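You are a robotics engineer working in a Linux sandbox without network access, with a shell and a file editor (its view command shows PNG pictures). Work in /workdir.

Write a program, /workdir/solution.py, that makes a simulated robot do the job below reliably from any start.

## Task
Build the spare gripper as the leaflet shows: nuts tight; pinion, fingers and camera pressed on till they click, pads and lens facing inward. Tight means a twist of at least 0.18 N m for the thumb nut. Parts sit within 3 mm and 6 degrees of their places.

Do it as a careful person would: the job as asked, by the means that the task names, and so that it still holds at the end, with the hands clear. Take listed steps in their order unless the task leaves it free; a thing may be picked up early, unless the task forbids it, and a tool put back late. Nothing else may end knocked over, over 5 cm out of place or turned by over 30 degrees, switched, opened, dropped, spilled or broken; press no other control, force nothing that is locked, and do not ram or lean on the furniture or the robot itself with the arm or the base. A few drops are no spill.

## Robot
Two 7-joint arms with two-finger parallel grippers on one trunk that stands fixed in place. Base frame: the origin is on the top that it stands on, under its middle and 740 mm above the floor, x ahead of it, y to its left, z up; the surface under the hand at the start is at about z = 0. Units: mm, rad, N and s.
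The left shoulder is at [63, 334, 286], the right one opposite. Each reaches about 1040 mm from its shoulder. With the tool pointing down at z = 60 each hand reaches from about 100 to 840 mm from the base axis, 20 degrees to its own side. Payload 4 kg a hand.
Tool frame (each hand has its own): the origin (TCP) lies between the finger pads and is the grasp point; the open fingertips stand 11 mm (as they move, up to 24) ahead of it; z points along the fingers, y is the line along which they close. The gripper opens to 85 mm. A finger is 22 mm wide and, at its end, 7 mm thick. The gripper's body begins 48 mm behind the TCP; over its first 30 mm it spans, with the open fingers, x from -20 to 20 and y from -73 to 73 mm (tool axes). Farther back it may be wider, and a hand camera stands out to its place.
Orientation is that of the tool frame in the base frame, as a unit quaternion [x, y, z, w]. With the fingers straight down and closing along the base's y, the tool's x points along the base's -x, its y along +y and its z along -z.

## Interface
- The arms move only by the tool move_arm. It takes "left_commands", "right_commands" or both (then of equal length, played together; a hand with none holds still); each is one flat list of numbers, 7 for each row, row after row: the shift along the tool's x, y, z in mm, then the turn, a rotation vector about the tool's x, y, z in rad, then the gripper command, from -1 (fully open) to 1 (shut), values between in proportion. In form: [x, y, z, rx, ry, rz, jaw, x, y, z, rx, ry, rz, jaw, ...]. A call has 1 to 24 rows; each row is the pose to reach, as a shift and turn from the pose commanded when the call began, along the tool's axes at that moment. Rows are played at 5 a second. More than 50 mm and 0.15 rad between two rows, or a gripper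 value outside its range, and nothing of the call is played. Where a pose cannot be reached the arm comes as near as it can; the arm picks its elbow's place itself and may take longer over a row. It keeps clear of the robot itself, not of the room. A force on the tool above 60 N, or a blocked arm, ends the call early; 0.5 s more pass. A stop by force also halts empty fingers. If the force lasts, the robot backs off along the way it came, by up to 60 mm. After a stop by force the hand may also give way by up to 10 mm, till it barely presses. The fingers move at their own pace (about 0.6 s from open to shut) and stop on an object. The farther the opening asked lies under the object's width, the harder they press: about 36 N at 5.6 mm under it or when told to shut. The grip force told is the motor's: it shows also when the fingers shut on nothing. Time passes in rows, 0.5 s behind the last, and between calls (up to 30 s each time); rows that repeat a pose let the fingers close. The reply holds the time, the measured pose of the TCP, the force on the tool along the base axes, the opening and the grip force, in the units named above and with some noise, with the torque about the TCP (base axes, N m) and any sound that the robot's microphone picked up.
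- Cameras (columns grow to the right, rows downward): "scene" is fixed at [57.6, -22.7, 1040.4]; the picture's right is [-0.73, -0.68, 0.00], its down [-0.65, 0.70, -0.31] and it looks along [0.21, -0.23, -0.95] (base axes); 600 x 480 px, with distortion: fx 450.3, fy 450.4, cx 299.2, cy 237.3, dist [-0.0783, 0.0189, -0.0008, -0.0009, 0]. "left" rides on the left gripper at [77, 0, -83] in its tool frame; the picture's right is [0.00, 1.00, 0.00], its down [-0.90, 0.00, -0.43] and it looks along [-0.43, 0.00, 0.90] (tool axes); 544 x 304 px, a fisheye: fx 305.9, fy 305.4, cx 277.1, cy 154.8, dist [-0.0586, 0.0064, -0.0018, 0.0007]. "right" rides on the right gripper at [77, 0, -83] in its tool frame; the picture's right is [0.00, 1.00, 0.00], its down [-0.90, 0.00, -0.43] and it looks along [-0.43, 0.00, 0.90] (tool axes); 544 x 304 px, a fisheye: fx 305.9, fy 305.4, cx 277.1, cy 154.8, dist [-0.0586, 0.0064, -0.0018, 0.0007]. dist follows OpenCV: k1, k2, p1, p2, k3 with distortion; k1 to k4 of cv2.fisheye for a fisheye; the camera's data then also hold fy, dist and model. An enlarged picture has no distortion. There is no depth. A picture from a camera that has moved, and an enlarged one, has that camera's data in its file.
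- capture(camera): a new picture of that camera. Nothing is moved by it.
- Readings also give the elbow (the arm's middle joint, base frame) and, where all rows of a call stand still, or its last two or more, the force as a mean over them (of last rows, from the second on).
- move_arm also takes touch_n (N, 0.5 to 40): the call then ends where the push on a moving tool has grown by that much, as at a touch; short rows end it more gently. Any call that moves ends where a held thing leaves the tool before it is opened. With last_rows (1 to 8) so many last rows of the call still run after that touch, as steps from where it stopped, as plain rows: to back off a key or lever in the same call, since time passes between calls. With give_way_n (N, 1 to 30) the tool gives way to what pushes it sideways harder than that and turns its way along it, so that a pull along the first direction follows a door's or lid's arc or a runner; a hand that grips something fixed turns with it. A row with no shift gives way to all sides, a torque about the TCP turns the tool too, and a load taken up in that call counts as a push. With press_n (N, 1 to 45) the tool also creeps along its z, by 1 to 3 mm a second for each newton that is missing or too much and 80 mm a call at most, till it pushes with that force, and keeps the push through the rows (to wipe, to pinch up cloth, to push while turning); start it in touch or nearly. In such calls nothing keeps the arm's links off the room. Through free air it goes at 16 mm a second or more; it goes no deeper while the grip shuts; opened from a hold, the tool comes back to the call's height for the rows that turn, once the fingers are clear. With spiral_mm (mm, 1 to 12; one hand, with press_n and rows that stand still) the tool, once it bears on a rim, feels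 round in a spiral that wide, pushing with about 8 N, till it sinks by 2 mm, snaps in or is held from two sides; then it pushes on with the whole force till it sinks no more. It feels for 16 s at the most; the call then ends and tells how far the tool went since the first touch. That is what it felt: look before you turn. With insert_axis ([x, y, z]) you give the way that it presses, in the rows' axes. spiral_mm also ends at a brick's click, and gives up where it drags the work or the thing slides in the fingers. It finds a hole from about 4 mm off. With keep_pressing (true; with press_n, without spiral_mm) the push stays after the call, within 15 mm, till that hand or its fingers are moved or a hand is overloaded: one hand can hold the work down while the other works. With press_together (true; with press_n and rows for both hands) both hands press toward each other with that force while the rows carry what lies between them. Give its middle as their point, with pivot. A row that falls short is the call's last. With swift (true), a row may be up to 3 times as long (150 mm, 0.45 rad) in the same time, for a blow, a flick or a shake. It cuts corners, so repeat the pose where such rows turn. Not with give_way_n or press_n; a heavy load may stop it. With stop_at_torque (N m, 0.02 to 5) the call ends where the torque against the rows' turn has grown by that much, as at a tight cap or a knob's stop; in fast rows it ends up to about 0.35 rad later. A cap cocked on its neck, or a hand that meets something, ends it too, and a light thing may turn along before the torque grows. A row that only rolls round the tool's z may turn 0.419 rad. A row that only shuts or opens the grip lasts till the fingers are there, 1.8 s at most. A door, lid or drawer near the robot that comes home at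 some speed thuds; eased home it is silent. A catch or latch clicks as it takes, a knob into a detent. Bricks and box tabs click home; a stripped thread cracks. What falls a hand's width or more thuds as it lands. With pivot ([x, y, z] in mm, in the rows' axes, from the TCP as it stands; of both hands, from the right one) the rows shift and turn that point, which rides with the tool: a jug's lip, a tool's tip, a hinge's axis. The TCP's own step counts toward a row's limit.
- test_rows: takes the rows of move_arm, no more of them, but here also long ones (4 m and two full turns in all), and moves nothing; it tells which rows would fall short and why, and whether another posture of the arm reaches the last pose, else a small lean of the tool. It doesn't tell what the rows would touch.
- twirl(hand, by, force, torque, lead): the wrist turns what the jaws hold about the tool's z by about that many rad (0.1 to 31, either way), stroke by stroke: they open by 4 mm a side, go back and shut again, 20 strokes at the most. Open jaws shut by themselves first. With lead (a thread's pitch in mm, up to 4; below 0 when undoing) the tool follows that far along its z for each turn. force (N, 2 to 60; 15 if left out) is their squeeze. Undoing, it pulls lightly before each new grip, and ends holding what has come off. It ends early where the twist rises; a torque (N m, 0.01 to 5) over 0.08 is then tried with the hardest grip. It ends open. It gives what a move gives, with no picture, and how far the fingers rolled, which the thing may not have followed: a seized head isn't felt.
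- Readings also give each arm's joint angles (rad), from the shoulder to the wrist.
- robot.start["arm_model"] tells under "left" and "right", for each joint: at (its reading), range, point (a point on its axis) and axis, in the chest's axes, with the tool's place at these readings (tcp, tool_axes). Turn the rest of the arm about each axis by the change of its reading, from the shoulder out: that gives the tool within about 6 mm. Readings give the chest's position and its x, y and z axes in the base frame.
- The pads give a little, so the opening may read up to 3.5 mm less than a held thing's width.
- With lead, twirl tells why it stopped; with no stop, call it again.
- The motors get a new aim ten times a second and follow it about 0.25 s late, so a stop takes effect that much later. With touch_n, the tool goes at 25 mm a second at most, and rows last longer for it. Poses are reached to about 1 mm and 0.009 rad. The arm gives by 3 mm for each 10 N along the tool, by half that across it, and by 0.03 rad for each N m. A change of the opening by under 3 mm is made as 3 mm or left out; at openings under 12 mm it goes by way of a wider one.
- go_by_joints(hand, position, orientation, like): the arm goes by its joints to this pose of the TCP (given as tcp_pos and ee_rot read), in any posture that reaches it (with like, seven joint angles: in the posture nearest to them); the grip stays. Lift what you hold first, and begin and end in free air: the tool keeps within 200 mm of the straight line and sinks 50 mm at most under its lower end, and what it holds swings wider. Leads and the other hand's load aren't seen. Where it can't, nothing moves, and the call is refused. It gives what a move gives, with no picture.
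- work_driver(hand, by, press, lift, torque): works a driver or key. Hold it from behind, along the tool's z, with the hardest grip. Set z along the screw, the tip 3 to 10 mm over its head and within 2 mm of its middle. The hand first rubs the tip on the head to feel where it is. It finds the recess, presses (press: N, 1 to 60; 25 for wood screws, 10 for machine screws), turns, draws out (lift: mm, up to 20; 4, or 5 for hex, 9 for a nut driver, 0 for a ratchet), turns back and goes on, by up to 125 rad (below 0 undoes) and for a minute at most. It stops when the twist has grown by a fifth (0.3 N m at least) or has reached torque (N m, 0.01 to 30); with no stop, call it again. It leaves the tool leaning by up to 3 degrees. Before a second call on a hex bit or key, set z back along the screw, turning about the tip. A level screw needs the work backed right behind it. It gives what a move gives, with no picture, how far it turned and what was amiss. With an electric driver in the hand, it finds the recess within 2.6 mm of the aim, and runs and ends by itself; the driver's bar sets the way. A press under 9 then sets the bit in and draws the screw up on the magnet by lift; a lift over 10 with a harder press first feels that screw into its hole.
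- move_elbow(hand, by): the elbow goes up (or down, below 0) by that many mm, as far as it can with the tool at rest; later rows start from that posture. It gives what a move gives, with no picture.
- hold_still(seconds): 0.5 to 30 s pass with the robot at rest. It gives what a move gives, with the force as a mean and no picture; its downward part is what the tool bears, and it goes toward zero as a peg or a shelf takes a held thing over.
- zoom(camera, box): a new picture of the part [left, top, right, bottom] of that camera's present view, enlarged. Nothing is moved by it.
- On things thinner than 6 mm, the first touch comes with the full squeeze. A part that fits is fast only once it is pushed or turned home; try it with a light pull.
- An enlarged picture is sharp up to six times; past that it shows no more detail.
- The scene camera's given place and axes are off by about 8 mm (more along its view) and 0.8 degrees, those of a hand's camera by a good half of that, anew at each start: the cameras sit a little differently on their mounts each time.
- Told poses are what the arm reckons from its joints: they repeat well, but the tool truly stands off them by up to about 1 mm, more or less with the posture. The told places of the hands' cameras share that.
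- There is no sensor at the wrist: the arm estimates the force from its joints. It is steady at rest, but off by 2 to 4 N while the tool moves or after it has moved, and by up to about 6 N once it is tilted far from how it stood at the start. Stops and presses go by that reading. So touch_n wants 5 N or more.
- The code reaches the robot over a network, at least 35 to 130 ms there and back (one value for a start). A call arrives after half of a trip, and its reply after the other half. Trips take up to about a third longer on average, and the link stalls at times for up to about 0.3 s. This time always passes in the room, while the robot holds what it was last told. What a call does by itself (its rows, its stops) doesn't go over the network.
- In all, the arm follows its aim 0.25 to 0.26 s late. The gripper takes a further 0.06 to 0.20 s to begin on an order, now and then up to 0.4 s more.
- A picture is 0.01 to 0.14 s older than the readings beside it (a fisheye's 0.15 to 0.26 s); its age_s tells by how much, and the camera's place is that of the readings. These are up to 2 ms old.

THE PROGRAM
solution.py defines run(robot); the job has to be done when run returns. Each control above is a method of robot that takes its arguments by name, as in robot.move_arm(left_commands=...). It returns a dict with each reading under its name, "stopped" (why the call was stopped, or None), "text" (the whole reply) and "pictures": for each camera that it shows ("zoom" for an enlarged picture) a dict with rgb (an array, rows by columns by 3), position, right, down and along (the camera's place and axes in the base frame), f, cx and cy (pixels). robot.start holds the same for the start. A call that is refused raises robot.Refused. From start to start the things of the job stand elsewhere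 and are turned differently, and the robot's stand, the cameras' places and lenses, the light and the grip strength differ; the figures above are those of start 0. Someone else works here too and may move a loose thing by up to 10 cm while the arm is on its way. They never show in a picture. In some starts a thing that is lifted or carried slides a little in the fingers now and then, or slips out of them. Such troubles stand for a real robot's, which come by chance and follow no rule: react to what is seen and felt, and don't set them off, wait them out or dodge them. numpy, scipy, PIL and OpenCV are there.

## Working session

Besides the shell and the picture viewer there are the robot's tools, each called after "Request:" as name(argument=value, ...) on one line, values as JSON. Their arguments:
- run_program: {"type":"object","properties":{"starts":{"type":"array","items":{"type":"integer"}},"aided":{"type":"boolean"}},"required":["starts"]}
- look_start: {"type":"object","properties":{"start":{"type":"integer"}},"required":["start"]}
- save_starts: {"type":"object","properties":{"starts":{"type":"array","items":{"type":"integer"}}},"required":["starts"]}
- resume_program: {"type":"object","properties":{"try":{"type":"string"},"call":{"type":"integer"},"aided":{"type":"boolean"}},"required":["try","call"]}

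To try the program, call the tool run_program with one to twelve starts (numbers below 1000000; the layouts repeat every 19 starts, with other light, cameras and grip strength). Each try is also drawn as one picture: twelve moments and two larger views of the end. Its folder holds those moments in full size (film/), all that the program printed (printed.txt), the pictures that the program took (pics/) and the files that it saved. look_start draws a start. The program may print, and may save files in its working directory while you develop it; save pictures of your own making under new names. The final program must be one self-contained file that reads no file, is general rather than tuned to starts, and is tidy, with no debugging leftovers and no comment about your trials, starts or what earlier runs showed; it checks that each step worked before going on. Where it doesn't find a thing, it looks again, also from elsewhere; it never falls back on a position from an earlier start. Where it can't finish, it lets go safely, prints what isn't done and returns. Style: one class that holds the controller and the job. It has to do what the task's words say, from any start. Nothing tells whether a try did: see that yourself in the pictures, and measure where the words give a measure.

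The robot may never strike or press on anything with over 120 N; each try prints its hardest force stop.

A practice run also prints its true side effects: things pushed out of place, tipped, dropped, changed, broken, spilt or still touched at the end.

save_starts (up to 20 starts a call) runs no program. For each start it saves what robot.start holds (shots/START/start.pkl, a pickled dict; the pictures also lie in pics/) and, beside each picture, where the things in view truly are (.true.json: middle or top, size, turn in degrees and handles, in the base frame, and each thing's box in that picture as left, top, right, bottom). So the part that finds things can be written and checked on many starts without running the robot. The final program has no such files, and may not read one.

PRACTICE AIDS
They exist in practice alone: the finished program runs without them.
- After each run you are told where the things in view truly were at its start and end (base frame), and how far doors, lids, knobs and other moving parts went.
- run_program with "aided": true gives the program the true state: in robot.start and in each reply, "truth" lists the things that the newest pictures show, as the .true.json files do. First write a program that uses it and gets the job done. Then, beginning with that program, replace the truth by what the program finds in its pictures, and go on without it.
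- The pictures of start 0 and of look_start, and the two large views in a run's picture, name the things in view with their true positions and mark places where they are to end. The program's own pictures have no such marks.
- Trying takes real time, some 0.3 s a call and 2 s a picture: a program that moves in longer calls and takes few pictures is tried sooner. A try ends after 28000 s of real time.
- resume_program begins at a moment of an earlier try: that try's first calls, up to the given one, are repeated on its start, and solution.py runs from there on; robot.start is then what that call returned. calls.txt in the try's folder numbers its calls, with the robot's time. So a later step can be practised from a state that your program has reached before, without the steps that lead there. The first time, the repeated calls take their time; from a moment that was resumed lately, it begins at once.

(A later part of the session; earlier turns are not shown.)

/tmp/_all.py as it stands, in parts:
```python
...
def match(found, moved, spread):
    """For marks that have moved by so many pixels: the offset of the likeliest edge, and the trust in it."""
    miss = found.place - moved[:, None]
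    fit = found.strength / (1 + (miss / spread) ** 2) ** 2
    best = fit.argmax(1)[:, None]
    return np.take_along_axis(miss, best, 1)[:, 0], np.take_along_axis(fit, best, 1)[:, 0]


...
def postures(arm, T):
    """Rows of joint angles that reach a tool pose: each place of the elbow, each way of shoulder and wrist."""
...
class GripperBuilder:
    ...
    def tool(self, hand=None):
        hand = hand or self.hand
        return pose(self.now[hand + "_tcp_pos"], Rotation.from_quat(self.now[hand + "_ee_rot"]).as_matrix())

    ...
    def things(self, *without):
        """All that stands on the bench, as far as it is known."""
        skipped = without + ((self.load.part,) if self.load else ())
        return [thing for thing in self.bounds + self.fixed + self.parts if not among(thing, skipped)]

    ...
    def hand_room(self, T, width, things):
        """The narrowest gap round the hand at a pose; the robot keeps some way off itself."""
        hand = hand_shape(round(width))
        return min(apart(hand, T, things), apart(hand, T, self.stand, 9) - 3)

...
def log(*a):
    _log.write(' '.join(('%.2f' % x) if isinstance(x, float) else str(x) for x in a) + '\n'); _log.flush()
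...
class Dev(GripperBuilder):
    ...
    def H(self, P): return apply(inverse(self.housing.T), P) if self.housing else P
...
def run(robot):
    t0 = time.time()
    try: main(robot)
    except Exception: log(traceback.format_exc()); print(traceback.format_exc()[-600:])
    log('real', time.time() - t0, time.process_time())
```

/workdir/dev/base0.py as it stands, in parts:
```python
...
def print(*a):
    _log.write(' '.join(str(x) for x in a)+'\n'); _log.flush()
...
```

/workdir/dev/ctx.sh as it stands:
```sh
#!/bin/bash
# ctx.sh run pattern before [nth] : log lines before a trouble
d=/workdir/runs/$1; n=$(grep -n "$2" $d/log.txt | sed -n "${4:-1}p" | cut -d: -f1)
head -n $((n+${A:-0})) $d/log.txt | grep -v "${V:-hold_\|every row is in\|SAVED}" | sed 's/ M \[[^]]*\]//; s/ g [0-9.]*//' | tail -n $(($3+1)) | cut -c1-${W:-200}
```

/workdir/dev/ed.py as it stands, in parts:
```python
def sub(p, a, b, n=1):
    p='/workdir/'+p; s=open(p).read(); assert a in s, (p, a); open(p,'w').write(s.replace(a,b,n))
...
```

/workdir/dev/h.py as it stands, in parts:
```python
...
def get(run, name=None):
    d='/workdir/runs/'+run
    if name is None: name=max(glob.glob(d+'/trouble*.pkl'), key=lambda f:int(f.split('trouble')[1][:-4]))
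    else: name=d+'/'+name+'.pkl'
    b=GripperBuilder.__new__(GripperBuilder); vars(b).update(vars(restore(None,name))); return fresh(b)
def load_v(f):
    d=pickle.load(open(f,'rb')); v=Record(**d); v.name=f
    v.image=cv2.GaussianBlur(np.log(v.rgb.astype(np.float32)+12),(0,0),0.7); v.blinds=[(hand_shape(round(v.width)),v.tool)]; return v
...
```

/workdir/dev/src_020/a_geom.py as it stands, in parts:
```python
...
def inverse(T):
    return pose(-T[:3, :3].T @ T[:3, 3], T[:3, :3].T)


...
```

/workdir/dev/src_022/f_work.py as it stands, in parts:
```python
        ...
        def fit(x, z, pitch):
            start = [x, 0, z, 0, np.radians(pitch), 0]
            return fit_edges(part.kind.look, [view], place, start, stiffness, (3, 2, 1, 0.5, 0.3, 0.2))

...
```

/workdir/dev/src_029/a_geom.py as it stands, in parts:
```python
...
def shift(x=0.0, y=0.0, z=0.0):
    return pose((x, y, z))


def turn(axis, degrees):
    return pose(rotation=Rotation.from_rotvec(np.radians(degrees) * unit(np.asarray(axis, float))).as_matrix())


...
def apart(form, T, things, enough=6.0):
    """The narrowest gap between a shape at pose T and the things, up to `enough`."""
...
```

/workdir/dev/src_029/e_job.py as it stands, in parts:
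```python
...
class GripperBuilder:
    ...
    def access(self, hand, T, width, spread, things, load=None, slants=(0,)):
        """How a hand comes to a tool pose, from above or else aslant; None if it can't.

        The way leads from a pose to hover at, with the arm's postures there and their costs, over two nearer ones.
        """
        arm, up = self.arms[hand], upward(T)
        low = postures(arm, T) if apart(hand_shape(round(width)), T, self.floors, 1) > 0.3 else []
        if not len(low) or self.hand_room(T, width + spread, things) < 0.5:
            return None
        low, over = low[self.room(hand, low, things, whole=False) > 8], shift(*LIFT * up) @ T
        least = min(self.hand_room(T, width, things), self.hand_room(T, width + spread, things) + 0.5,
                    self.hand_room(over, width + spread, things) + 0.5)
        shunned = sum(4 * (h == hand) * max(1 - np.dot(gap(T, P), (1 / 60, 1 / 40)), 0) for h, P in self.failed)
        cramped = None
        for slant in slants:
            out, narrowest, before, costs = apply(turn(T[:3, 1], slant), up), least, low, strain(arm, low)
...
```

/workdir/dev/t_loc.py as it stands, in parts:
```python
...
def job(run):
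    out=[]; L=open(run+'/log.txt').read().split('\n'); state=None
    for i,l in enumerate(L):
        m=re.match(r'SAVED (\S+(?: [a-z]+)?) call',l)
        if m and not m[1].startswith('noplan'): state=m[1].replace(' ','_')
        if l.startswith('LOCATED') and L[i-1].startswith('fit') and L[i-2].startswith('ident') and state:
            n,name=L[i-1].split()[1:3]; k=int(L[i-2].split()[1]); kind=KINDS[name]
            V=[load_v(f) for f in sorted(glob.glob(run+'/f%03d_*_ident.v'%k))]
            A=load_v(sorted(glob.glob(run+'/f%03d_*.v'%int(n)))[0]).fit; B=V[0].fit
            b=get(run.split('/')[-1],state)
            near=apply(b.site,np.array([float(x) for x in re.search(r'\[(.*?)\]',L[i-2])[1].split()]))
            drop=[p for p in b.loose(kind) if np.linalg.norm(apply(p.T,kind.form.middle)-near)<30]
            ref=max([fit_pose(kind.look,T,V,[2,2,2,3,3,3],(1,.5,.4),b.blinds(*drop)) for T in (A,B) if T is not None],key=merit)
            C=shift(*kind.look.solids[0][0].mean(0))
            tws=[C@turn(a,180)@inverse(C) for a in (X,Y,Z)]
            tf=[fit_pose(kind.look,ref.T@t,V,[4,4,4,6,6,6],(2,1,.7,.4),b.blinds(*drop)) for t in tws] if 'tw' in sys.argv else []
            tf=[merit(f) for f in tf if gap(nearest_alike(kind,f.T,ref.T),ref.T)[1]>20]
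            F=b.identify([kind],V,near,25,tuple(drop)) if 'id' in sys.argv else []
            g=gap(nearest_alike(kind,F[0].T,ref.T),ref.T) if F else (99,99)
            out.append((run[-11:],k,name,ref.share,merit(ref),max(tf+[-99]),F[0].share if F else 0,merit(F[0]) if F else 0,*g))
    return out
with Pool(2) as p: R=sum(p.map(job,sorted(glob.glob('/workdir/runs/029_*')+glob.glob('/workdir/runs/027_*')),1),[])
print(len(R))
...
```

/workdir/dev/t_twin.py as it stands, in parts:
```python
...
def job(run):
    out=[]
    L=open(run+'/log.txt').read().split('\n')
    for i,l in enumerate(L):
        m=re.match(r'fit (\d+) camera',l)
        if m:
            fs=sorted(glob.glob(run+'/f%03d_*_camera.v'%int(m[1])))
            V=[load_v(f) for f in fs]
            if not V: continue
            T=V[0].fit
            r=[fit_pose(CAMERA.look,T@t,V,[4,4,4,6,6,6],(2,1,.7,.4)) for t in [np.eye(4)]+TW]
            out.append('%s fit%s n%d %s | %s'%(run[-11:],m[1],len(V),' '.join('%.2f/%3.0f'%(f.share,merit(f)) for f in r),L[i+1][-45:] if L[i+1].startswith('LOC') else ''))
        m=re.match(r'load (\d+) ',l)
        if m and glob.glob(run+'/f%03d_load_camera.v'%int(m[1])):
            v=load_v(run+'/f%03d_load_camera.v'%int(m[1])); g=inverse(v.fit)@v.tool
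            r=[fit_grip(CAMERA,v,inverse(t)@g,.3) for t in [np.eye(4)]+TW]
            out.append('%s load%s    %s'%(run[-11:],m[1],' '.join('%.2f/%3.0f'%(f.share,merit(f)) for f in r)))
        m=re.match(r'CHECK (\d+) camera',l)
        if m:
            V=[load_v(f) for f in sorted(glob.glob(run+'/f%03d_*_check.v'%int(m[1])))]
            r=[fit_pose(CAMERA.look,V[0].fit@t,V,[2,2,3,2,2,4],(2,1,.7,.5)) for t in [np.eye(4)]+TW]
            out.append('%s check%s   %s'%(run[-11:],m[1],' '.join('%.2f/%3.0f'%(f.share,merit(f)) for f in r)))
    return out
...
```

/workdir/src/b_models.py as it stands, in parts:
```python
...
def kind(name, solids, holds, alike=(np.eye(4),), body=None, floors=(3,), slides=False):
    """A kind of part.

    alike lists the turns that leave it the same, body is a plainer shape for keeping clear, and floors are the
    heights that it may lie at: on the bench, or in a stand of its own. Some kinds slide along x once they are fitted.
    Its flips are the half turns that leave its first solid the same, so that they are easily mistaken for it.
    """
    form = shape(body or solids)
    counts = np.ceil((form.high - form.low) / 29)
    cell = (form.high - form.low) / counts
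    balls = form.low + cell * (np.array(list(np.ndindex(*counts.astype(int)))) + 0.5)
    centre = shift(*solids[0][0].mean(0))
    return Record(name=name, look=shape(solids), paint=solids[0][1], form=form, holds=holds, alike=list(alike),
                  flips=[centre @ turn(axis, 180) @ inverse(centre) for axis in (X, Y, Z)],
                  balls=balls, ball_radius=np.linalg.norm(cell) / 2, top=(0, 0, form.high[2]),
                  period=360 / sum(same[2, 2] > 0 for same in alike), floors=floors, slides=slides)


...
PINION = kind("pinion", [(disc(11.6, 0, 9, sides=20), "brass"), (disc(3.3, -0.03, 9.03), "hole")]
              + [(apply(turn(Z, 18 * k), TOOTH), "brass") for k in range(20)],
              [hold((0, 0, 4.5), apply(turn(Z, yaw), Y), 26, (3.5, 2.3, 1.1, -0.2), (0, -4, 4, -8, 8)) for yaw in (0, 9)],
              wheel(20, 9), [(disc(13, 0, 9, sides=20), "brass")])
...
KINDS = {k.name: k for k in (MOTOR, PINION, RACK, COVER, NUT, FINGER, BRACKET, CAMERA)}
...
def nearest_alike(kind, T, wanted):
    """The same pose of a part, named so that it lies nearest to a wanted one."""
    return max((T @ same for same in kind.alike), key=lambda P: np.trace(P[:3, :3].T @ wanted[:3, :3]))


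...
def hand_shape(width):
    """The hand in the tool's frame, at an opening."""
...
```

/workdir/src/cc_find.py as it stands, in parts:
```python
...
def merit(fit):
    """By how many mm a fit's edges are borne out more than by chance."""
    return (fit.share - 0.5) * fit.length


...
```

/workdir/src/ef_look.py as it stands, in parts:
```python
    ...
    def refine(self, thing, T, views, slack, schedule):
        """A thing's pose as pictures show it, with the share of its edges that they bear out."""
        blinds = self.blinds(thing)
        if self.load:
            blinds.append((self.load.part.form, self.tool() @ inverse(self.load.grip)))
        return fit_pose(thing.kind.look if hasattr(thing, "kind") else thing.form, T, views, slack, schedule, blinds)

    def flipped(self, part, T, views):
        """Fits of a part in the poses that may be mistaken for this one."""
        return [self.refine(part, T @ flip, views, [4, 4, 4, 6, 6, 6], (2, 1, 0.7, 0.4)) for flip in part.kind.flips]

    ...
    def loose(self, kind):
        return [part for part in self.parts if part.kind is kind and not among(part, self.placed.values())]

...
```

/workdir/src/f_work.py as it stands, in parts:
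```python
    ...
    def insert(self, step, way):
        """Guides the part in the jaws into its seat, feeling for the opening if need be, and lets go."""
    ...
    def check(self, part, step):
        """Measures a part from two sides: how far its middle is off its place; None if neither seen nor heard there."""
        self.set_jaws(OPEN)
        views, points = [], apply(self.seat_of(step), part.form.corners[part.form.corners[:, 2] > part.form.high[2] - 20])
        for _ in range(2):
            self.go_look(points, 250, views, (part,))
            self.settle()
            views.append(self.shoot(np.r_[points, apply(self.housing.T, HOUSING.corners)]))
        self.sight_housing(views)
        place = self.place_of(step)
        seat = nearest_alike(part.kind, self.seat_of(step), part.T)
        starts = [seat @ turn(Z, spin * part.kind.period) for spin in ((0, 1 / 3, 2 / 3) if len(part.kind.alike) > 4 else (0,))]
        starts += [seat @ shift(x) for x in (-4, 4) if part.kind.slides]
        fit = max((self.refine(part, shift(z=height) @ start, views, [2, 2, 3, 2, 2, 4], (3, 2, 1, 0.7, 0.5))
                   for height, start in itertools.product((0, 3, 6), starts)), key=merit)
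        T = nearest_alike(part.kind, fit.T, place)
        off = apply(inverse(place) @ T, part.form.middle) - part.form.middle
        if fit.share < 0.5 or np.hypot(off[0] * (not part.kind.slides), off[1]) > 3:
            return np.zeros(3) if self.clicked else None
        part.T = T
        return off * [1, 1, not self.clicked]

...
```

```bash
cd /workdir; A=22 dev/ctx.sh 029_start65 "TROUBLE pinion" 22 | grep -v "^  #"; A=22 dev/ctx.sh 029_start91 "TROUBLE first nut" 22 | grep -v "^  #"; ls runs/029_start79/*.pkl | xargs -n1 basename | tr '\n' ' '; cat > /tmp/t1.py <<'EOF'
exec(open('/workdir/dev/h.py').read())
for n in sorted(glob.glob('/workdir/runs/029_start79/trouble1*.pkl')):
    b=get('029_start79',os.path.basename(n)[:-4]); T=b.way.T
    print(n[-14:], b.H(T[:3,3]), b.H(b.tool()[:3,3]), b.site[:3,:3].T@T[:3,1], [round(apart(hand_shape(w),T,b.floors),1) for w in (26,32,38)], b.hand_room(T,38,b.things(*b.loose(PINION))))
EOF
python /tmp/t1.py; cat src/a_geom.py | sed -n '/^def apart/,/^$/p'
```

```text
fit 27 pinion share 0.90 len 348 change [-0.05 -0.2  -0.14 -0.19 -0.02  0.01]
TROUBLE pinion: the jaws did not close on the pinion as planned
ident 28 [-292.  -62.   11.] ['pinion'] pinion 0.54/13 pinion 0.44/-29 TRUE [ 0.7 -0.2  0.8] tilt 0 cpu 1.26
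fit 29 pinion share 0.05 len 646 change [ 0.76  1.44  3.37  0.86  0.53 -0.63]
ident 31 [-303. -108.   15.] ['pinion'] pinion 0.87/119 pinion 0.41/-26 TRUE [ 0.8 -0.2  3. ] tilt 0 cpu 0.57
survey 30 11 parts
ident 32 [-310. -112.    3.] ['pinion'] pinion 0.94/269 pinion 0.26/-169 TRUE [0.5 0.4 0.8] tilt 0 cpu 1.76
fit 33 pinion share 0.94 len 614 change [ 0.09 -0.75  2.13  0.43  0.48  0.02]
fit 82 nut share 0.89 len 135 change [-1.81 -0.12  0.01 -0.08  0.06 -0.05]
TROUBLE first nut: the jaws did not close on the nut as planned
ident 83 [-176.   39.   13.] ['nut'] nut 0.96/123 TRUE [-0.6 -0.6 -0.2] tilt 0 cpu 1.18
fit 84 nut share 0.97 len 263 change [ 0.03 -1.03  0.59 -0.26 -0.15  0.52]
LOCATED nut [-174.86   37.98   14.94] tilt 0 TRUE [-0.6 -0.6 -0.2] tilt 0
plan 0.36 right leans 0.33 0.08 w 25.20 gc 0.00 hov 75 to [74.11 -0.   83.  ] cpu 0.52
fit 85 nut share 0.97 len 146 change [ 0.31 -0.67  0.02  0.01 -0.02 -0.29]
bracket.pkl camera.pkl clearing_the_hands.pkl cover.pkl first_finger.pkl first_nut.pkl first_rack.pkl getting_ready.pkl motor.pkl pinion.pkl second_finger.pkl second_nut.pkl second_rack.pkl trouble108.pkl trouble129.pkl trouble149.pkl trouble651.pkl trouble814.pkl trouble871.pkl def apart(form, T, things, enough=6.0):
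    """The narrowest gap between a shape at pose T and the things, up to `enough`."""
    least, beads, middle = enough, apply(T, form.beads), apply(T, [form.middle])
    for thing in things:
        if clearance(thing.form, thing.T, middle, 0)[0] < form.radius:
            least = min(least, clearance(thing.form, thing.T, beads, enough).min(),
                        clearance(form, T, apply(thing.T, thing.form.beads), enough).min())
    return leastTraceback (most recent call last):
  File "/tmp/t1.py", line 4, in <module>
    print(n[-14:], b.H(T[:3,3]), b.H(b.tool()[:3,3]), b.site[:3,:3].T@T[:3,1], [round(apart(hand_shape(w),T,b.floors),1) for w in (26,32,38)], b.hand_room(T,38,b.things(*b.loose(PINION))))
                   ^^^
AttributeError: 'GripperBuilder' object has no attribute 'H'
```

```bash
cd /workdir; sed -i 's/b\.H(T\[:3,3\])/apply(inverse(b.site),T[:3,3])/; s/b\.H(b.tool()\[:3,3\])/apply(inverse(b.site),b.tool()[:3,3])/' /tmp/t1.py; python /tmp/t1.py; dev/ctx.sh 029_start79 "TROUBLE first finger" 14 | cut -c1-180;  dev/ctx.sh 029_start79 "TROUBLE second finger" 9 | cut -c1-180; dev/ctx.sh 029_start79 "TROUBLE second finger" 9 2 | cut -c1-180
```

```text
trouble108.pkl [-14.27 148.76  29.72] [-11.67 151.01  49.24] [-0.65 -0.74  0.21] [np.float64(0.5), np.float64(0.3), np.float64(0.4)] 6.0
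trouble129.pkl [-13.   152.41  26.57] [-12.48 152.11  31.94] [ 0.03 -1.    0.  ] [np.float64(0.4), np.float64(-2.4), np.float64(-2.9)] 6.0
trouble149.pkl [-14.81 153.07  27.93] [-15.78 153.02  30.64] [ 0.33 -0.94  0.  ] [np.float64(0.7), np.float64(-1.7), np.float64(-2.8)] 6.0
  #642 1276.80 move_ l  [-73.54 127.63  88.9 ] lean 33 F [-0.4, -0.1, 1.6] w 34.40  
  #643 1279.90 move_ l {'touch_n': 10} [-73.47 128.52  33.4 ] lean 33 F [0.0, -0.6, 2.1] w 34.40  
  #644 1280.90 move_ l  [-73.07 128.53  35.1 ] lean 32 F [-0.4, 0.0, 2.8] w 22.00  
  #645 1282.30 move_ l {'touch_n': 18} [-73.76 128.33  54.4 ] lean 33 F [-1.0, -0.6, 0.2] w 22.00  
  #646 1284.30 move_ l  [-73.52 127.84 133.9 ] lean 33 F [0.2, 0.1, 1.6] w 22.00  
load 94 True share 0.68 [ 0.23 -0.04  0.38 -0.33 -0.01  0.11] TRUE [-0.6 -0.2 -0.4] tilt 93
  #648 go_by_joints was refused: it found no way there; nothing moved
  #649 1290.00 go_by l  [ 11.88 195.08 113.45] lean 47 F [1.2, -0.2, 1.6] w 22.00 [ 1.19  0.99 -0.03  1.24  0.9   0.13  0.55] 
  #650 go_by_joints was refused: it found no way there; nothing moved
  #651 1292.80 go_by l  [ 28.17 196.93 106.75] lean 54 F [0.4, -1.7, 1.4] w 0.00 [ 1.1   1.04 -0.04  1.27  1.   -0.17 -0.07] stopped (left hand): the held thing left the tool; the 
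STOPPED 651 go_by_joints stopped (left hand): the held thing left the tool; the commanded pose is now the measured one
SWING left [1.098, 1.04, -0.038, 1.267, 1.002, -0.168, -0.066] [1.106, 1.042, -0.015, 1.267, 1.032, -0.188, -0.133] [-0.393, -0.389, 1.178, 1.555, 0.363, 1.731, -0.489]
SWING left [1.098, 1.04, -0.038, 1.267, 1.002, -0.168, -0.066] [1.024, 1.09, 0.0, 1.293, 1.164, -0.511, -0.817] [-0.393, -0.389, 1.178, 1.555, 0.363, 1.731, -0.489]
SWING left [1.098, 1.04, -0.038, 1.267, 1.002, -0.168, -0.066] [1.024, 1.09, 0.0, 1.293, 1.164, -0.511, -0.817] [-0.393, -0.389, 1.178, 1.555, 0.363, 1.731, -0.489]
TROUBLE first finger: the left arm was stopped on its way: stopped (left hand): the held thing left the tool; the commanded pose is now the measured one
  #808 1601.80 move_ r  [367.72 -48.39  86.17] lean 1 F [-0.2, -0.5, -0.3] w 34.10  
  #809 1605.00 move_ r {'touch_n': 10} [368.29 -49.27  30.96] lean 1 F [-0.6, -0.5, -0.1] w 34.10  
  #810 1606.00 move_ r  [368.29 -49.27  30.96] lean 1 F [-1.0, -0.6, -0.2] w 22.00  
  #811 1607.60 move_ r {'touch_n': 18} [368.6  -48.58  50.96] lean 1 F [-0.2, 0.2, -1.7] w 22.00  
  #812 1609.20 move_ r  [368.03 -48.2  105.87] lean 1 F [-0.5, -0.5, -0.7] w 22.00  
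load 128 True share 0.86 [ 0.09 -0.01  0.14 -0.13 -0.18 -0.2 ] TRUE [-0.2 -0.   0.1] tilt 106
  #814 1612.20 go_by r  [366.81 -55.2  105.56] lean 1 F [0.2, -0.1, -0.8] w 0.00 [-1.36  0.6   0.07  1.74 -0.04  0.81 -1.93] stopped (right hand): the held thing left the tool; the
STOPPED 814 go_by_joints stopped (right hand): the held thing left the tool; the commanded pose is now the measured one
SWING right [-1.358, 0.6, 0.072, 1.738, -0.037, 0.812, -1.93] [-1.467, 0.578, -0.0, 1.789, 0.001, 0.766, -0.103] [0.065, -0.037, 0.065, 1.536, 0.002, 1.639, 0.002]
TROUBLE second finger: the right arm was stopped on its way: stopped (right hand): the held thing left the tool; the commanded pose is now the measured one
  #865 1703.30 move_ r  [ 316.61 -136.17   22.95] lean 58 F [-0.7, -0.9, 0.0] w 22.00  
  #866 1704.70 move_ r {'touch_n': 18} [ 316.82 -135.58   43.05] lean 58 F [-0.2, -0.7, -1.7] w 22.00  
  #867 1706.30 move_ r  [ 316.85 -134.6    98.35] lean 58 F [-0.1, -1.5, -1.8] w 22.00  
load 139 True share 0.73 [ 0.04 -0.01 -0.01  0.89  0.   -0.02] TRUE [0.6 0.2 0.9] tilt 89
  #869 1709.40 go_by r  [ 339.21 -157.75  118.13] lean 36 F [-0.7, 0.2, -0.8] w 22.00 [-0.87  0.5   0.57  2.36 -1.21 -0.22 -0.16] 
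  #870 1711.90 go_by r  [331.63 153.27 113.16] lean 24 F [-1.5, 0.1, -2.0] w 22.00 [-0.82  0.51  0.31  2.05 -0.98  0.32 -0.1 ] 
  #871 1713.70 go_by r  [272.61 139.89 111.99] lean 19 F [-0.5, 0.5, 0.1] w 0.00 [-0.84  0.48  0.34  2.07 -0.86  0.52 -0.07] stopped (right hand): the held thing left the tool; the
STOPPED 871 go_by_joints stopped (right hand): the held thing left the tool; the commanded pose is now the measured one
SWING right [-0.838, 0.478, 0.34, 2.073, -0.855, 0.524, -0.066] [-0.689, 0.342, 0.592, 2.208, -0.345, 1.192, -0.049] [0.063, -0.037, 0.065, 1.536, 0.002, 1.639, 0.002]
TROUBLE second finger: the right arm was stopped on its way: stopped (right hand): the held thing left the tool; the commanded pose is now the measured one
```

```bash
cd /workdir; python - <<'EOF'
import sys; sys.path.insert(0,'dev')
from ed import *
sub('src/e_job.py','''        low = postures(arm, T) if apart(hand_shape(round(width)), T, self.floors, 1) > 0.3 else []
''','''        aloft = all(apart(hand_shape(round(opening)), T, self.floors, 1) > 0.3 for opening in {width, width + spread})
        low = postures(arm, T) if aloft else []
''')
sub('src/f_work.py','''        T = nearest_alike(part.kind, fit.T, place)
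''','''        if any(merit(other) > 1.1 * max(merit(fit), 0) + 20 for other in self.flipped(part, fit.T, views)):
            return None
        T = nearest_alike(part.kind, fit.T, place)
''')
EOF
cat > dev/t_chk.py <<'EOF'
exec(open('/workdir/dev/h.py').read())
import re
from multiprocessing import Pool
def job(run):
    out=[]; L=open(run+'/log.txt').read().split('\n')
    for i,l in enumerate(L):
        m=re.match(r'CHECK (\d+) ((?:first |second )?\w+)',l)
        if m and os.path.exists(run+'/'+m[2].replace(' ','_')+'.pkl'):
            b=get(run.split('/')[-1],m[2].replace(' ','_')); part=b.placed[m[2]]
            V=[load_v(f) for f in sorted(glob.glob(run+'/f%03d_*_check.v'%int(m[1])))]
            f=b.refine(part,V[0].fit,V,[2,2,3,2,2,4],(1,.7,.5))
            out.append((run[-11:],m[1],part.kind.name,merit(f),max(merit(o) for o in b.flipped(part,f.T,V))))
    return out
with Pool(2) as p: R=sum(p.map(job,sorted(glob.glob('/workdir/runs/029_*')+glob.glob('/workdir/runs/027_*')),1),[])
print(len(R))
for r in R:
    if r[4]>1.1*max(r[3],0)+8: print(r)
for k in KINDS: print(k, np.round(np.percentile([r[4]-r[3] for r in R if r[2]==k],[50,90,100])), np.round(np.percentile([r[3] for r in R if r[2]==k],[0,10,50])))
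EOF
time OMP_NUM_THREADS=1 python dev/t_chk.py
```

```text
256
('027_start73', '60', 'cover', np.float64(500.5825588927287), np.float64(642.9785550344167))
('029_start64', '121', 'camera', np.float64(146.09842046755176), np.float64(188.3739117932223))
motor [1. 2. 5.] [193. 203. 223.]
pinion [-0.  1.  2.] [125. 138. 172.]
rack [-192. -146. -101.] [164. 198. 225.]
cover [  0.   2. 142.] [498. 501. 590.]
nut [-0.  1.  3.] [ 75. 101. 124.]
finger [-148. -117.  -86.] [119. 148. 189.]
bracket [-0.  0.  5.] [ 98. 108. 115.]
camera [-70. -60.  42.] [146. 164. 188.]
real	0m17.683s
user	0m31.407s
sys	0m1.263s
```

```bash
cd /workdir; python - <<'EOF'
import sys; sys.path.insert(0,'dev')
from ed import *
sub('src/b_models.py','''    centre = shift(*solids[0][0].mean(0))
''','''    centre = shift(*solids[0][0].mean(0))
    flips = [centre @ turn(axis, 180) @ inverse(centre) for axis in (X, Y, Z)]
''')
sub('src/b_models.py','''flips=[centre @ turn(axis, 180) @ inverse(centre) for axis in (X, Y, Z)],''','''flips=[flip for flip in flips if not any(np.allclose(flip, same, atol=0.01) for same in alike)],''')
sub('src/f_work.py','1.1 * max(merit(fit), 0) + 20','1.1 * max(merit(fit), 0) + 10')
EOF
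sed -i 's/max(merit(o) for o in b.flipped(part,f.T,V))/max([0]+[merit(o) for o in b.flipped(part,f.T,V)])/' dev/t_chk.py; OMP_NUM_THREADS=1 python dev/t_chk.py; cat dev/build.py; cat src/a_geom.py src/d_arm.py; grep -h "left the tool" runs/02[2-9]_*/log.txt | grep "^  #" | cut -c1-75
```

```text
256
('029_start64', '121', 'camera', np.float64(146.09842046755176), np.float64(188.3739117932223))
motor [-215. -187. -169.] [193. 203. 223.]
pinion [-172. -138. -125.] [125. 138. 172.]
rack [-188. -146. -101.] [164. 198. 225.]
cover [-590. -501. -498.] [498. 501. 590.]
nut [-82. -66. -54.] [ 75. 101. 124.]
finger [-148. -117.  -86.] [119. 148. 189.]
bracket [-60. -38. -33.] [ 98. 108. 115.]
camera [-70. -60.  42.] [146. 164. 188.]
import sys,glob
s=''.join(open(f).read().rstrip('\n')+('\n\n' if 'e_job' in f or 'ef_' in f or '/f_' in f or '/g_' in f else '\n\n\n') for f in sorted(glob.glob('/workdir/src/*.py')))
for f in sys.argv[1:]: s+='\n'+open('/workdir/dev/'+f).read()
open('/workdir/solution.py','w').write(s.rstrip('\n')+'\n'); compile(s,'solution.py','exec')
"""Builds the spare gripper: finds the parts with the hand cameras and fits them in the leaflet's order."""
import itertools
import re
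from functools import lru_cache
from types import SimpleNamespace as Record

import cv2
import numpy as np
from numpy.linalg import inv as inverse
from scipy import ndimage
from scipy.spatial import ConvexHull, cKDTree
from scipy.spatial.transform import Rotation

X, Y, Z = np.eye(3)


# ---------------------------------------------------------------- poses (4 x 4 matrices, mm)

def unit(v):
    return v / np.maximum(np.linalg.norm(v, axis=-1, keepdims=True), 1e-12)


def pose(position=(0, 0, 0), rotation=np.eye(3)):
    T = np.eye(4)
    T[:3, :3], T[:3, 3] = rotation, position
    return T


def shift(x=0.0, y=0.0, z=0.0):
    return pose((x, y, z))


def turn(axis, degrees):
    return pose(rotation=Rotation.from_rotvec(np.radians(degrees) * unit(np.asarray(axis, float))).as_matrix())


def twist(step):
    """The pose given by a shift and a rotation vector."""
    return pose(step[:3], Rotation.from_rotvec(step[3:6]).as_matrix())


def twist_of(T):
    return np.r_[T[:3, 3], Rotation.from_matrix(T[:3, :3]).as_rotvec()]


def apply(T, points):
    return np.asarray(points, float) @ T[:3, :3].T + T[:3, 3]


def angle(a, b):
    """Degrees between two directions."""
    return float(np.degrees(np.arccos(np.clip(unit(a) @ unit(b), -1, 1))))


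def gap(A, B):
    """Distance (mm) and angle (degrees) between two poses."""
    step = twist_of(inverse(A) @ B)
    return np.linalg.norm(step[:3]), np.degrees(np.linalg.norm(step[3:]))


def heading(T):
    return float(np.degrees(np.arctan2(T[1, 0], T[0, 0])))


def aligning(a, b):
    """The smallest turn that takes direction a to direction b."""
    axis = np.cross(a, b)
    if np.linalg.norm(axis) < 1e-9:
        axis = np.cross(a, X if abs(unit(a)[0]) < 0.9 else Y)
    return turn(axis, angle(a, b))


# ---------------------------------------------------------------- shapes made of convex solids

def slab(x0, x1, y0, y1, z):
    return [[x0, y0, z], [x1, y0, z], [x1, y1, z], [x0, y1, z]]


def box(x0, x1, y0, y1, z0, z1, top=0.0, foot=0.0, steep=1.0):
    """Corners of a box whose upper or lower rim may be chamfered."""
    corners = slab(x0, x1, y0, y1, z0 + steep * foot) + slab(x0, x1, y0, y1, z1 - steep * top)
    for c, z in ((top, z1), (foot, z0)):
        if c:
            corners += slab(x0 + c, x1 - c, y0 + c, y1 - c, z)
    return np.array(corners, float)


def lathe(levels, x=0.0, y=0.0, sides=16):
    """Corners of a round solid, given as (radius, height) pairs."""
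    a = np.arange(sides) * 2 * np.pi / sides
    return np.concatenate([np.c_[x + r * np.cos(a), y + r * np.sin(a), np.full(sides, z)] for r, z in levels])


def disc(r, z0, z1, x=0.0, y=0.0, sides=16):
    return lathe([(r, z0), (r, z1)], x, y, sides)


def shape(solids):
    """A shape from (corners, paint) pairs: its face planes, and its edges as pairs of corner numbers."""
    planes, starts, paints, edges, frames, count = [], [], [], [], [], 0
    for corners, paint in solids:
        hull = ConvexHull(corners)
        faces = np.array([e for i, e in enumerate(hull.equations)
                          if not (np.abs(hull.equations[:i] - e).max(1) < 1e-4).any()])
        on = np.abs(corners @ faces[:, :3].T + faces[:, 3]) < 1e-3
        shared = on.astype(int) @ on.T
        pairs = np.argwhere(np.triu(shared, 1) >= 2)
        edges += list(count + pairs)
        frames.append(np.concatenate([np.linspace(a, b, 2 + int(np.linalg.norm(b - a) / 4)) for a, b in corners[pairs]]))
        starts.append(len(planes))
        planes += list(faces)
        paints += [paint] * len(faces)
        count += len(corners)
    corners = np.concatenate([c for c, _ in solids])
    beads = np.unique(np.concatenate(frames).round(1), axis=0)
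    low, high = corners.min(0), corners.max(0)
    return Record(solids=solids, corners=corners, planes=np.array(planes), starts=np.array(starts),
                  paints=np.array(paints), edges=np.array(edges), frames=frames, beads=beads,
                  low=low, high=high, middle=(low + high) / 2, radius=np.linalg.norm(high - low) / 2)


def cast(form, origin, rays):
    """Where rays from one origin first meet a shape: the multiple of each ray (inf for a miss) and the face."""
    slope = (rays @ form.planes[:, :3].T).astype(np.float32)
    slope[np.abs(slope) < 1e-7] = 1e-7
    t = -(form.planes[:, :3] @ origin + form.planes[:, 3]).astype(np.float32) / slope
    entering = np.where(slope < 0, t, -np.inf)
    enter = np.maximum.reduceat(entering, form.starts, axis=1)
    leave = np.minimum.reduceat(np.where(slope > 0, t, np.inf), form.starts, axis=1)
    enter[(enter > leave) | (enter <= 0)] = np.inf
    first, reach = enter.argmin(1), enter.min(1)
    owner = np.searchsorted(form.starts, np.arange(len(form.planes)), side="right") - 1
    return reach, np.where(owner == first[:, None], entering, -np.inf).argmax(1)


def clearance(form, T, points, enough):
    """How far points lie outside of a shape at pose T, at least; negative inside, and rough beyond `enough`."""
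    local = (points - T[:3, 3]) @ T[:3, :3]
    room = np.sqrt(np.maximum(np.abs(local - form.middle) - (form.high - form.middle), 0) ** 2 @ np.ones(3))
    near = room < enough
    if near.any():
        heights = form.planes[:, :3] @ local[near].T + form.planes[:, 3:]
        faces = np.maximum.reduceat(heights, form.starts, axis=0).min(0)
        room[near] = np.where(room[near] > 0, np.maximum(room[near], faces), faces)
    return room


def apart(form, T, things, enough=6.0):
    """The narrowest gap between a shape at pose T and the things, up to `enough`."""
    least, beads, middle = enough, apply(T, form.beads), apply(T, [form.middle])
    for thing in things:
        if clearance(thing.form, thing.T, middle, 0)[0] < form.radius:
            least = min(least, clearance(thing.form, thing.T, beads, enough).min(),
                        clearance(form, T, apply(thing.T, thing.form.beads), enough).min())
    return least
# ---------------------------------------------------------------- arm kinematics

# Balls that cover an arm: (link, height over the shoulder with the arm straight up, radius), then the hand's.
ARM_BALLS = [(2, h, 50) for h in (150, 220, 290, 355)] + [(3, 421, 62)] + [(4, h, 48) for h in (490, 555, 620, 680)]
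ARM_BALLS += [(5, 735, 54), (6, 790, 48)]
HAND_BALLS = [(0, 0, -215, 47), (0, 0, -165, 44), (0, 0, -120, 42), (0, 0, -75, 42), (-44, 0, -99, 28),
              (80, 0, -98, 28), (0, 0, 6, 21)]
HAND_BALLS += [(x, s * y, z, r) for s in (1, -1) for x, y, z, r in
               ((58, 25, -151, 33), (0, 46, -72, 30), (0, 50, -38, 26), (0, 46, -4, 19), (0, 22, 6, 21))]
SWIVELS = np.radians([0, -12, 12, -25, 25, -40, 40, -58, 58])
JOINT_MARGIN = np.array([0.12, 0.1, 0.12, 0.035, 0.12, 0.07, 0.14])


def make_arm(model, chest):
    """An arm's joints as they lie when it stands straight up."""
    points, axes, T = [], [], chest
    for point, axis, reading in zip(model["point"], model["axis"], model["at"]):
        points.append(apply(T, point))
        axes.append(unit(T[:3, :3] @ axis))
        T = T @ shift(*point) @ turn(axis, -np.degrees(reading)) @ shift(*-np.array(point))
    points, axes = np.array(points), np.array(axes)
    tool = T @ pose(model["tcp"], Rotation.from_matrix(np.array(model["tool_axes"]).T).as_matrix())
    spins = np.array([np.cross(np.eye(3), axis) for axis in axes])
    heights = points[:, 2]
    balls = [(link, [*points[link, :2], heights[1] + height], r) for link, height, r in ARM_BALLS]
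    balls += [(6, apply(tool, ball[:3]), ball[3]) for ball in HAND_BALLS]
    return Record(points=points, spins=spins, signs=np.sign(axes.sum(1)), limits=np.array(model["range"]),
                  tool=shift(*-points[6]) @ tool, shoulder=np.r_[points[0, :2], heights[1]],
                  upper=heights[3] - heights[1], fore=heights[5] - heights[3], hand=tool[2, 3] - heights[5],
                  links=np.array([b[0] for b in balls]), radii=np.array([b[2] for b in balls], float),
                  balls=np.array([b[1] - points[b[0]] for b in balls]))


def link_poses(arm, q):
    """The poses of the seven links for rows of joint angles."""
    sin, cos = np.sin(q)[..., None, None], np.cos(q)[..., None, None]
    T = np.tile(np.eye(4), (len(q), 7, 1, 1))
    T[..., :3, :3] += sin * arm.spins + (1 - cos) * (arm.spins @ arm.spins)
    T[..., :3, 3] = np.diff(arm.points, axis=0, prepend=np.zeros((1, 3)))
    for i in range(1, 7):
        T[:, i] = T[:, i - 1] @ T[:, i]
    return T


def tool_poses(arm, q):
    return link_poses(arm, q)[:, 6] @ arm.tool


def ball_centres(arm, q):
    T = link_poses(arm, q)[:, arm.links]
    return (T[..., :3, :3] @ arm.balls[..., None])[..., 0] + T[..., :3, 3]


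def three_angles(R, sign):
    """Turns about z, y and z that make up the rotations; sign is that of the middle one."""
    return np.c_[np.arctan2(sign * R[:, 1, 2], sign * R[:, 0, 2]), sign * np.arccos(np.clip(R[:, 2, 2], -1, 1)),
                 np.arctan2(sign * R[:, 2, 1], -sign * R[:, 2, 0])]


def postures(arm, T):
    """Rows of joint angles that reach a tool pose: each place of the elbow, each way of shoulder and wrist."""
    swivel, shoulder, wrist = np.array(list(itertools.product(SWIVELS, (1, -1), (1, -1)))).T
    reach = np.tile(T[:3, 3] - arm.hand * T[:3, 2] - arm.shoulder, (len(swivel), 1))
    if not 200 < np.linalg.norm(reach[0]) < arm.upper + arm.fore:
        return np.zeros((0, 7))
    for _ in range(3):
        far, along = np.linalg.norm(reach, axis=1, keepdims=True), unit(reach)
        up = unit(Z - along[:, 2:] * along)
        out = np.cos(swivel)[:, None] * up + np.sin(swivel)[:, None] * np.cross(along, up)
        cos = np.clip((arm.upper ** 2 + far ** 2 - arm.fore ** 2) / (2 * arm.upper * far), -1, 0.9999)
        upper = cos * along + np.sqrt(1 - cos ** 2) * out
        fore, hinge = unit(reach - arm.upper * upper), np.cross(out, along)
        frames = [np.stack([np.cross(hinge, link), hinge, link], 2) for link in (upper, fore)]
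        left_over = frames[1].transpose(0, 2, 1) @ T[:3, :3] @ arm.tool[:3, :3].T
        q = arm.signs * np.c_[three_angles(frames[0], shoulder), np.arccos(np.clip((upper * fore).sum(1), -1, 1)),
                              three_angles(left_over, wrist)]
        miss = T[:3, 3] - tool_poses(arm, q)[:, :3, 3]
        reach = reach + miss
    return q[(leeway(arm, q) > 0).all(1) & (np.linalg.norm(miss, axis=1) < 4) & (q[:, 3] > 0.3)]


def leeway(arm, q):
    """How far each joint may still turn."""
    return np.minimum(q - arm.limits[:, 0], arm.limits[:, 1] - q) - JOINT_MARGIN


def strain(arm, q):
    """How awkward postures are: near a joint's end, with the elbow aside, or with the wrist straight or turned over."""
    links = link_poses(arm, q)
    near_end = np.maximum(1 - leeway(arm, q) / (4 * JOINT_MARGIN), 0) ** 2
    return (1.5 * near_end.sum(1) + 2 * np.abs(links[:, 3, 2, 1]) + 0.25 * np.abs(q[:, [2, 4]]).sum(1)
            + 4 * np.maximum(0.5 - np.abs(q[:, 5]), 0) + 3 * np.maximum(0.7 - q[:, 3], 0))


def chain(start, rings):
    """Through how many of the sets of postures an arm can go on from a posture in small steps."""
    for count, q in enumerate(rings):
        change = np.abs(q - start).max(1)
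        if not len(q) or change.min() > 0.75:
            return count
        start = q[change.argmin()]
    return len(rings)
  #611 1123.50 go_by r  [-54.79 111.31 161.89] lean 0 F [-1.7, -0.8, 0.1] M
  #784 1404.80 go_by l  [ -41.1  -149.27  137.36] lean 0 F [-1.1, 0.1, -0.2
  #802 1431.60 move_ l  [ -16.1  -194.73   99.96] lean 0 F [1.1, 0.7, 0.3] 
  #846 1514.00 move_ l {'touch_n': 18} [-179.56  -53.76   45.62] lean 0 F [
  #315 651.20 move_ r {'touch_n': 18} [ 35.77 194.6   42.23] lean 15 F [1.6
  #127 244.10 move_ r {'touch_n': 18} [-291.85  -56.54   47.11] lean 10 F [
  #71 103.50 go_by r  [-46.48 188.3  117.91] lean 0 F [-0.5, -0.7, -0.3] M 
  #312 532.60 go_by l  [-208.64  129.51  236.25] lean 12 F [0.1, -0.3, -1.5
  #745 1325.70 move_ r  [239.58  19.11 129.12] lean 0 F [0.7, 0.3, -1.6] M 
  #190 308.00 go_by r  [-95.25  66.23 183.24] lean 35 F [3.8, 0.0, 0.8] M [
  #596 1072.00 go_by r  [189.57 -16.57 148.36] lean 33 F [-0.2, -0.4, -0.1]
  #615 1104.60 go_by r  [ 290.4  -230.67  106.89] lean 52 F [2.0, 1.5, -0.3
  #108 187.90 move_ r {'touch_n': 18} [-11.46 151.61  49.07] lean 17 F [0.5
  #651 1292.80 go_by l  [ 28.17 196.93 106.75] lean 54 F [0.4, -1.7, 1.4] M
  #814 1612.20 go_by r  [366.81 -55.2  105.56] lean 1 F [0.2, -0.1, -0.8] M
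  #871 1713.70 go_by r  [272.61 139.89 111.99] lean 19 F [-0.5, 0.5, 0.1] M
```

```bash
cd /workdir; awk 'length>120 {print FILENAME":"FNR": "$0}' src/*.py; python dev/build.py; python -m pyflakes solution.py 2>&1 | head; python - <<'EOF'
import re
s=open('/workdir/solution.py').read()
names=set(re.findall(r'def (\w+)',s))|set(n for l in re.findall(r'^([A-Z_, ]+) = ',s,re.M) for n in l.replace(',',' ').split())
print([n for n in names if len(re.findall(r'\b%s\b'%n,s))<2])
for a in sorted(set(re.findall(r'[(, ](\w+)=',s))):
    if not re.search(r'\.%s\b'%a,s): print(a,end=' ')
EOF
sed -n 28,36p src/ef_look.py
```

```text
src/a_geom.py:109:         frames.append(np.concatenate([np.linspace(a, b, 2 + int(np.linalg.norm(b - a) / 4)) for a, b in corners[pairs]]))
src/b_models.py:64:               [hold((0, 0, 4.5), apply(turn(Z, yaw), Y), 26, (3.5, 2.3, 1.1, -0.2), (0, -4, 4, -8, 8)) for yaw in (0, 9)],
src/b_models.py:66: RACK = kind("rack", [(box(-8, 76.1, -23.6, -13.2, 0, 9.1, foot=1), "cream"), (box(-8, 8.1, -14.2, 7.1, 0, 9.1, foot=1), "cream"),
src/b_models.py:68:             [hold((0, 0, 21), axis, 12, (9, 6, 3)) for axis in (Y, X)] + [hold((36, -17.7, 4.5), Y, 11.6, (3.3, 2, 0.5, -1), (0, -7, 7))],
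src/b_models.py:75: FINGER = kind("finger", [(box(-10.9, 10.9, -10.9, 10.9, 0, 20.8), "orange"), (box(8.9, 11.7, -8.4, 8.4, 36.3, 66.6), "dark"),
src/b_models.py:78:               [hold((3, 0, 46), Y, 17.7, (13, 6))] + [hold((0, 0, 13), axis, 22, (7, 4, 1)) for axis in (X, Y)], slides=True)
src/b_models.py:79: BRACKET = kind("bracket", [(box(-12, 12, -4, 4, 0, 65), "blue"), (box(-6, 6, -4, 4, 65, 75, top=1.15, steep=1.6), "blue")],
src/b_models.py:80:                [hold((0, 0, 52), X, 24, (12, 2.8, 1.5, 0), (0, -4, 4, -7, 7)), hold((0, 0, 52), Y, 8, (12,))], [np.eye(4), HALF],
src/b_models.py:82: CAMERA = kind("camera", [(box(-18.9, 18.9, -11.9, 11.9, 0, 29.9), "grey"), (box(-6.4, 6.4, -4.4, 4.4, -0.03, 1), "hole"),
src/c_vision.py:217:     numbers, share, length = fit_edges(kind.look, [view], lambda n, _: (view.tool @ shift(*n[6] * sight) @ held(n), view.T),
src/cc_find.py:36:         colours = colours + np.dstack([np.abs(warmth) < 0.09, (np.abs(warmth - 0.49) < 0.12) & (green < 0.1) & (light > -0.4),
src/cc_find.py:45:             best = Record(score=scores.max(), T=shift(*ground[80:-80, 80:-80].reshape(-1, 3)[scores.argmax()]) @ turn(Z, yaw))
src/cc_find.py:132:             kinds = [kind for kind in KINDS.values() if kind.paint in paints and painted(top, [kind.paint])[patch].mean() > 0.2]
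src/cc_find.py:162:             score, pull, firmness = score + fits[best] * top.cell ** 2, pull + across @ (spot - middle), firmness + across
src/cc_find.py:225:         shown = max((within(view, project(view, beads)) & ~hidden(view, beads, view.blinds + blinds)).mean() for view in views)
src/e_job.py:208:             vias = vias[(self.room(hand, vias, things, load) > 2 * MARGIN) & (tools[:, 2, 2] < 0) & (tools[:, 2, 3] < 620)]
src/e_job.py:211:                     path = min(tree, key=lambda path: np.abs(path[-1] - via) @ [3, 3, 2, 2, 1, 1, 0.4] + 0.3 * len(path))
src/e_job.py:312:                 sights += [Record(**{**vars(view), "blinds": [], "pad": side @ shift(y=view.width / 2, z=tip(view.width))})
src/e_job.py:464:         return [shift(*spot) @ turn(Z, heading(self.site) + yaw) @ rest for spot in spots for yaw in np.arange(0, period, 45)]
src/e_job.py:475:             for between in self.places(part, spots, shift(z=drop) @ rest) if gain > -0.5 and (gain < 0.5 or not drop) else ():
src/e_job.py:477:                 second = first and self.transfer(part, shift(z=-drop) @ between, target, weight, known, limit - first.cost)
src/ef_look.py:61:         self.site = self.housing.T = self.refine(self.housing, self.site, views, [3, 3, 2, 0.1, 0.1, 2], (4, 3, 2, 1, 0.6)).T
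src/ef_look.py:91:         return any(sum(part.kind is kind for part in self.parts) < sum(step.kind is kind for step in STEPS) for kind in kinds)
src/ef_look.py:126:             self.go_look(cells[patch], 380, [view for view in views if within(view, project(view, cells[patch])).mean() > 0.6])
src/f_work.py:31:         fit = self.refine(base, base.T, [self.shoot(apply(base.T, top), 25)], [1, 1, 0.02, tilt, tilt, 0.5], (2, 1, 0.5, 0.3))
src/f_work.py:100:         room = min(self.hand_room(goal, self.load.width + spread, self.things() + self.floors) for spread in (0, SPREAD))
src/f_work.py:190:                      if len(q) and self.hand_room(T, 25 + SPREAD, things) > 0.5 else q[:0] for q, T in zip(rings, poses)]
src/f_work.py:254:         views, points = [], apply(self.seat_of(step), part.form.corners[part.form.corners[:, 2] > part.form.high[2] - 20])
src/f_work.py:262:         starts = [seat @ turn(Z, spin * part.kind.period) for spin in ((0, 1 / 3, 2 / 3) if len(part.kind.alike) > 4 else (0,))]
python3.13: No module named pyflakes
['build', '__init__']
atol axis body border borderMode box camera count doubt dtype earlier endpoint enough foot fx fy height insert_axis interpolation keepdims key like limit margin maxsize orientation position prepend press_n qhull_options reverse rgb rotation seconds shift side sides skews slants spacing steep step stop_at_torque touch_n views whole without y z         self.housing, self.site = Record(form=HOUSING, T=frame), frame
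        self.floors = [Record(form=form, T=frame) for form in FLOORS]
        self.bounds = [Record(form=form, T=frame @ shift(-doubt, -doubt)) for form in WALLS]
        self.bounds.append(Record(form=shape([(keep_out, "unknown")]), T=frame))
        self.fixed = [self.housing] + [Record(form=form, T=frame) for form in FITTINGS + [RAILS]]

    def find_kit(self):
        """Finds the housing and the leaflet, at first from high above all that stands on the bench."""
        views = [make_view(picture) for picture in self.robot.start["pictures"].values()]
```

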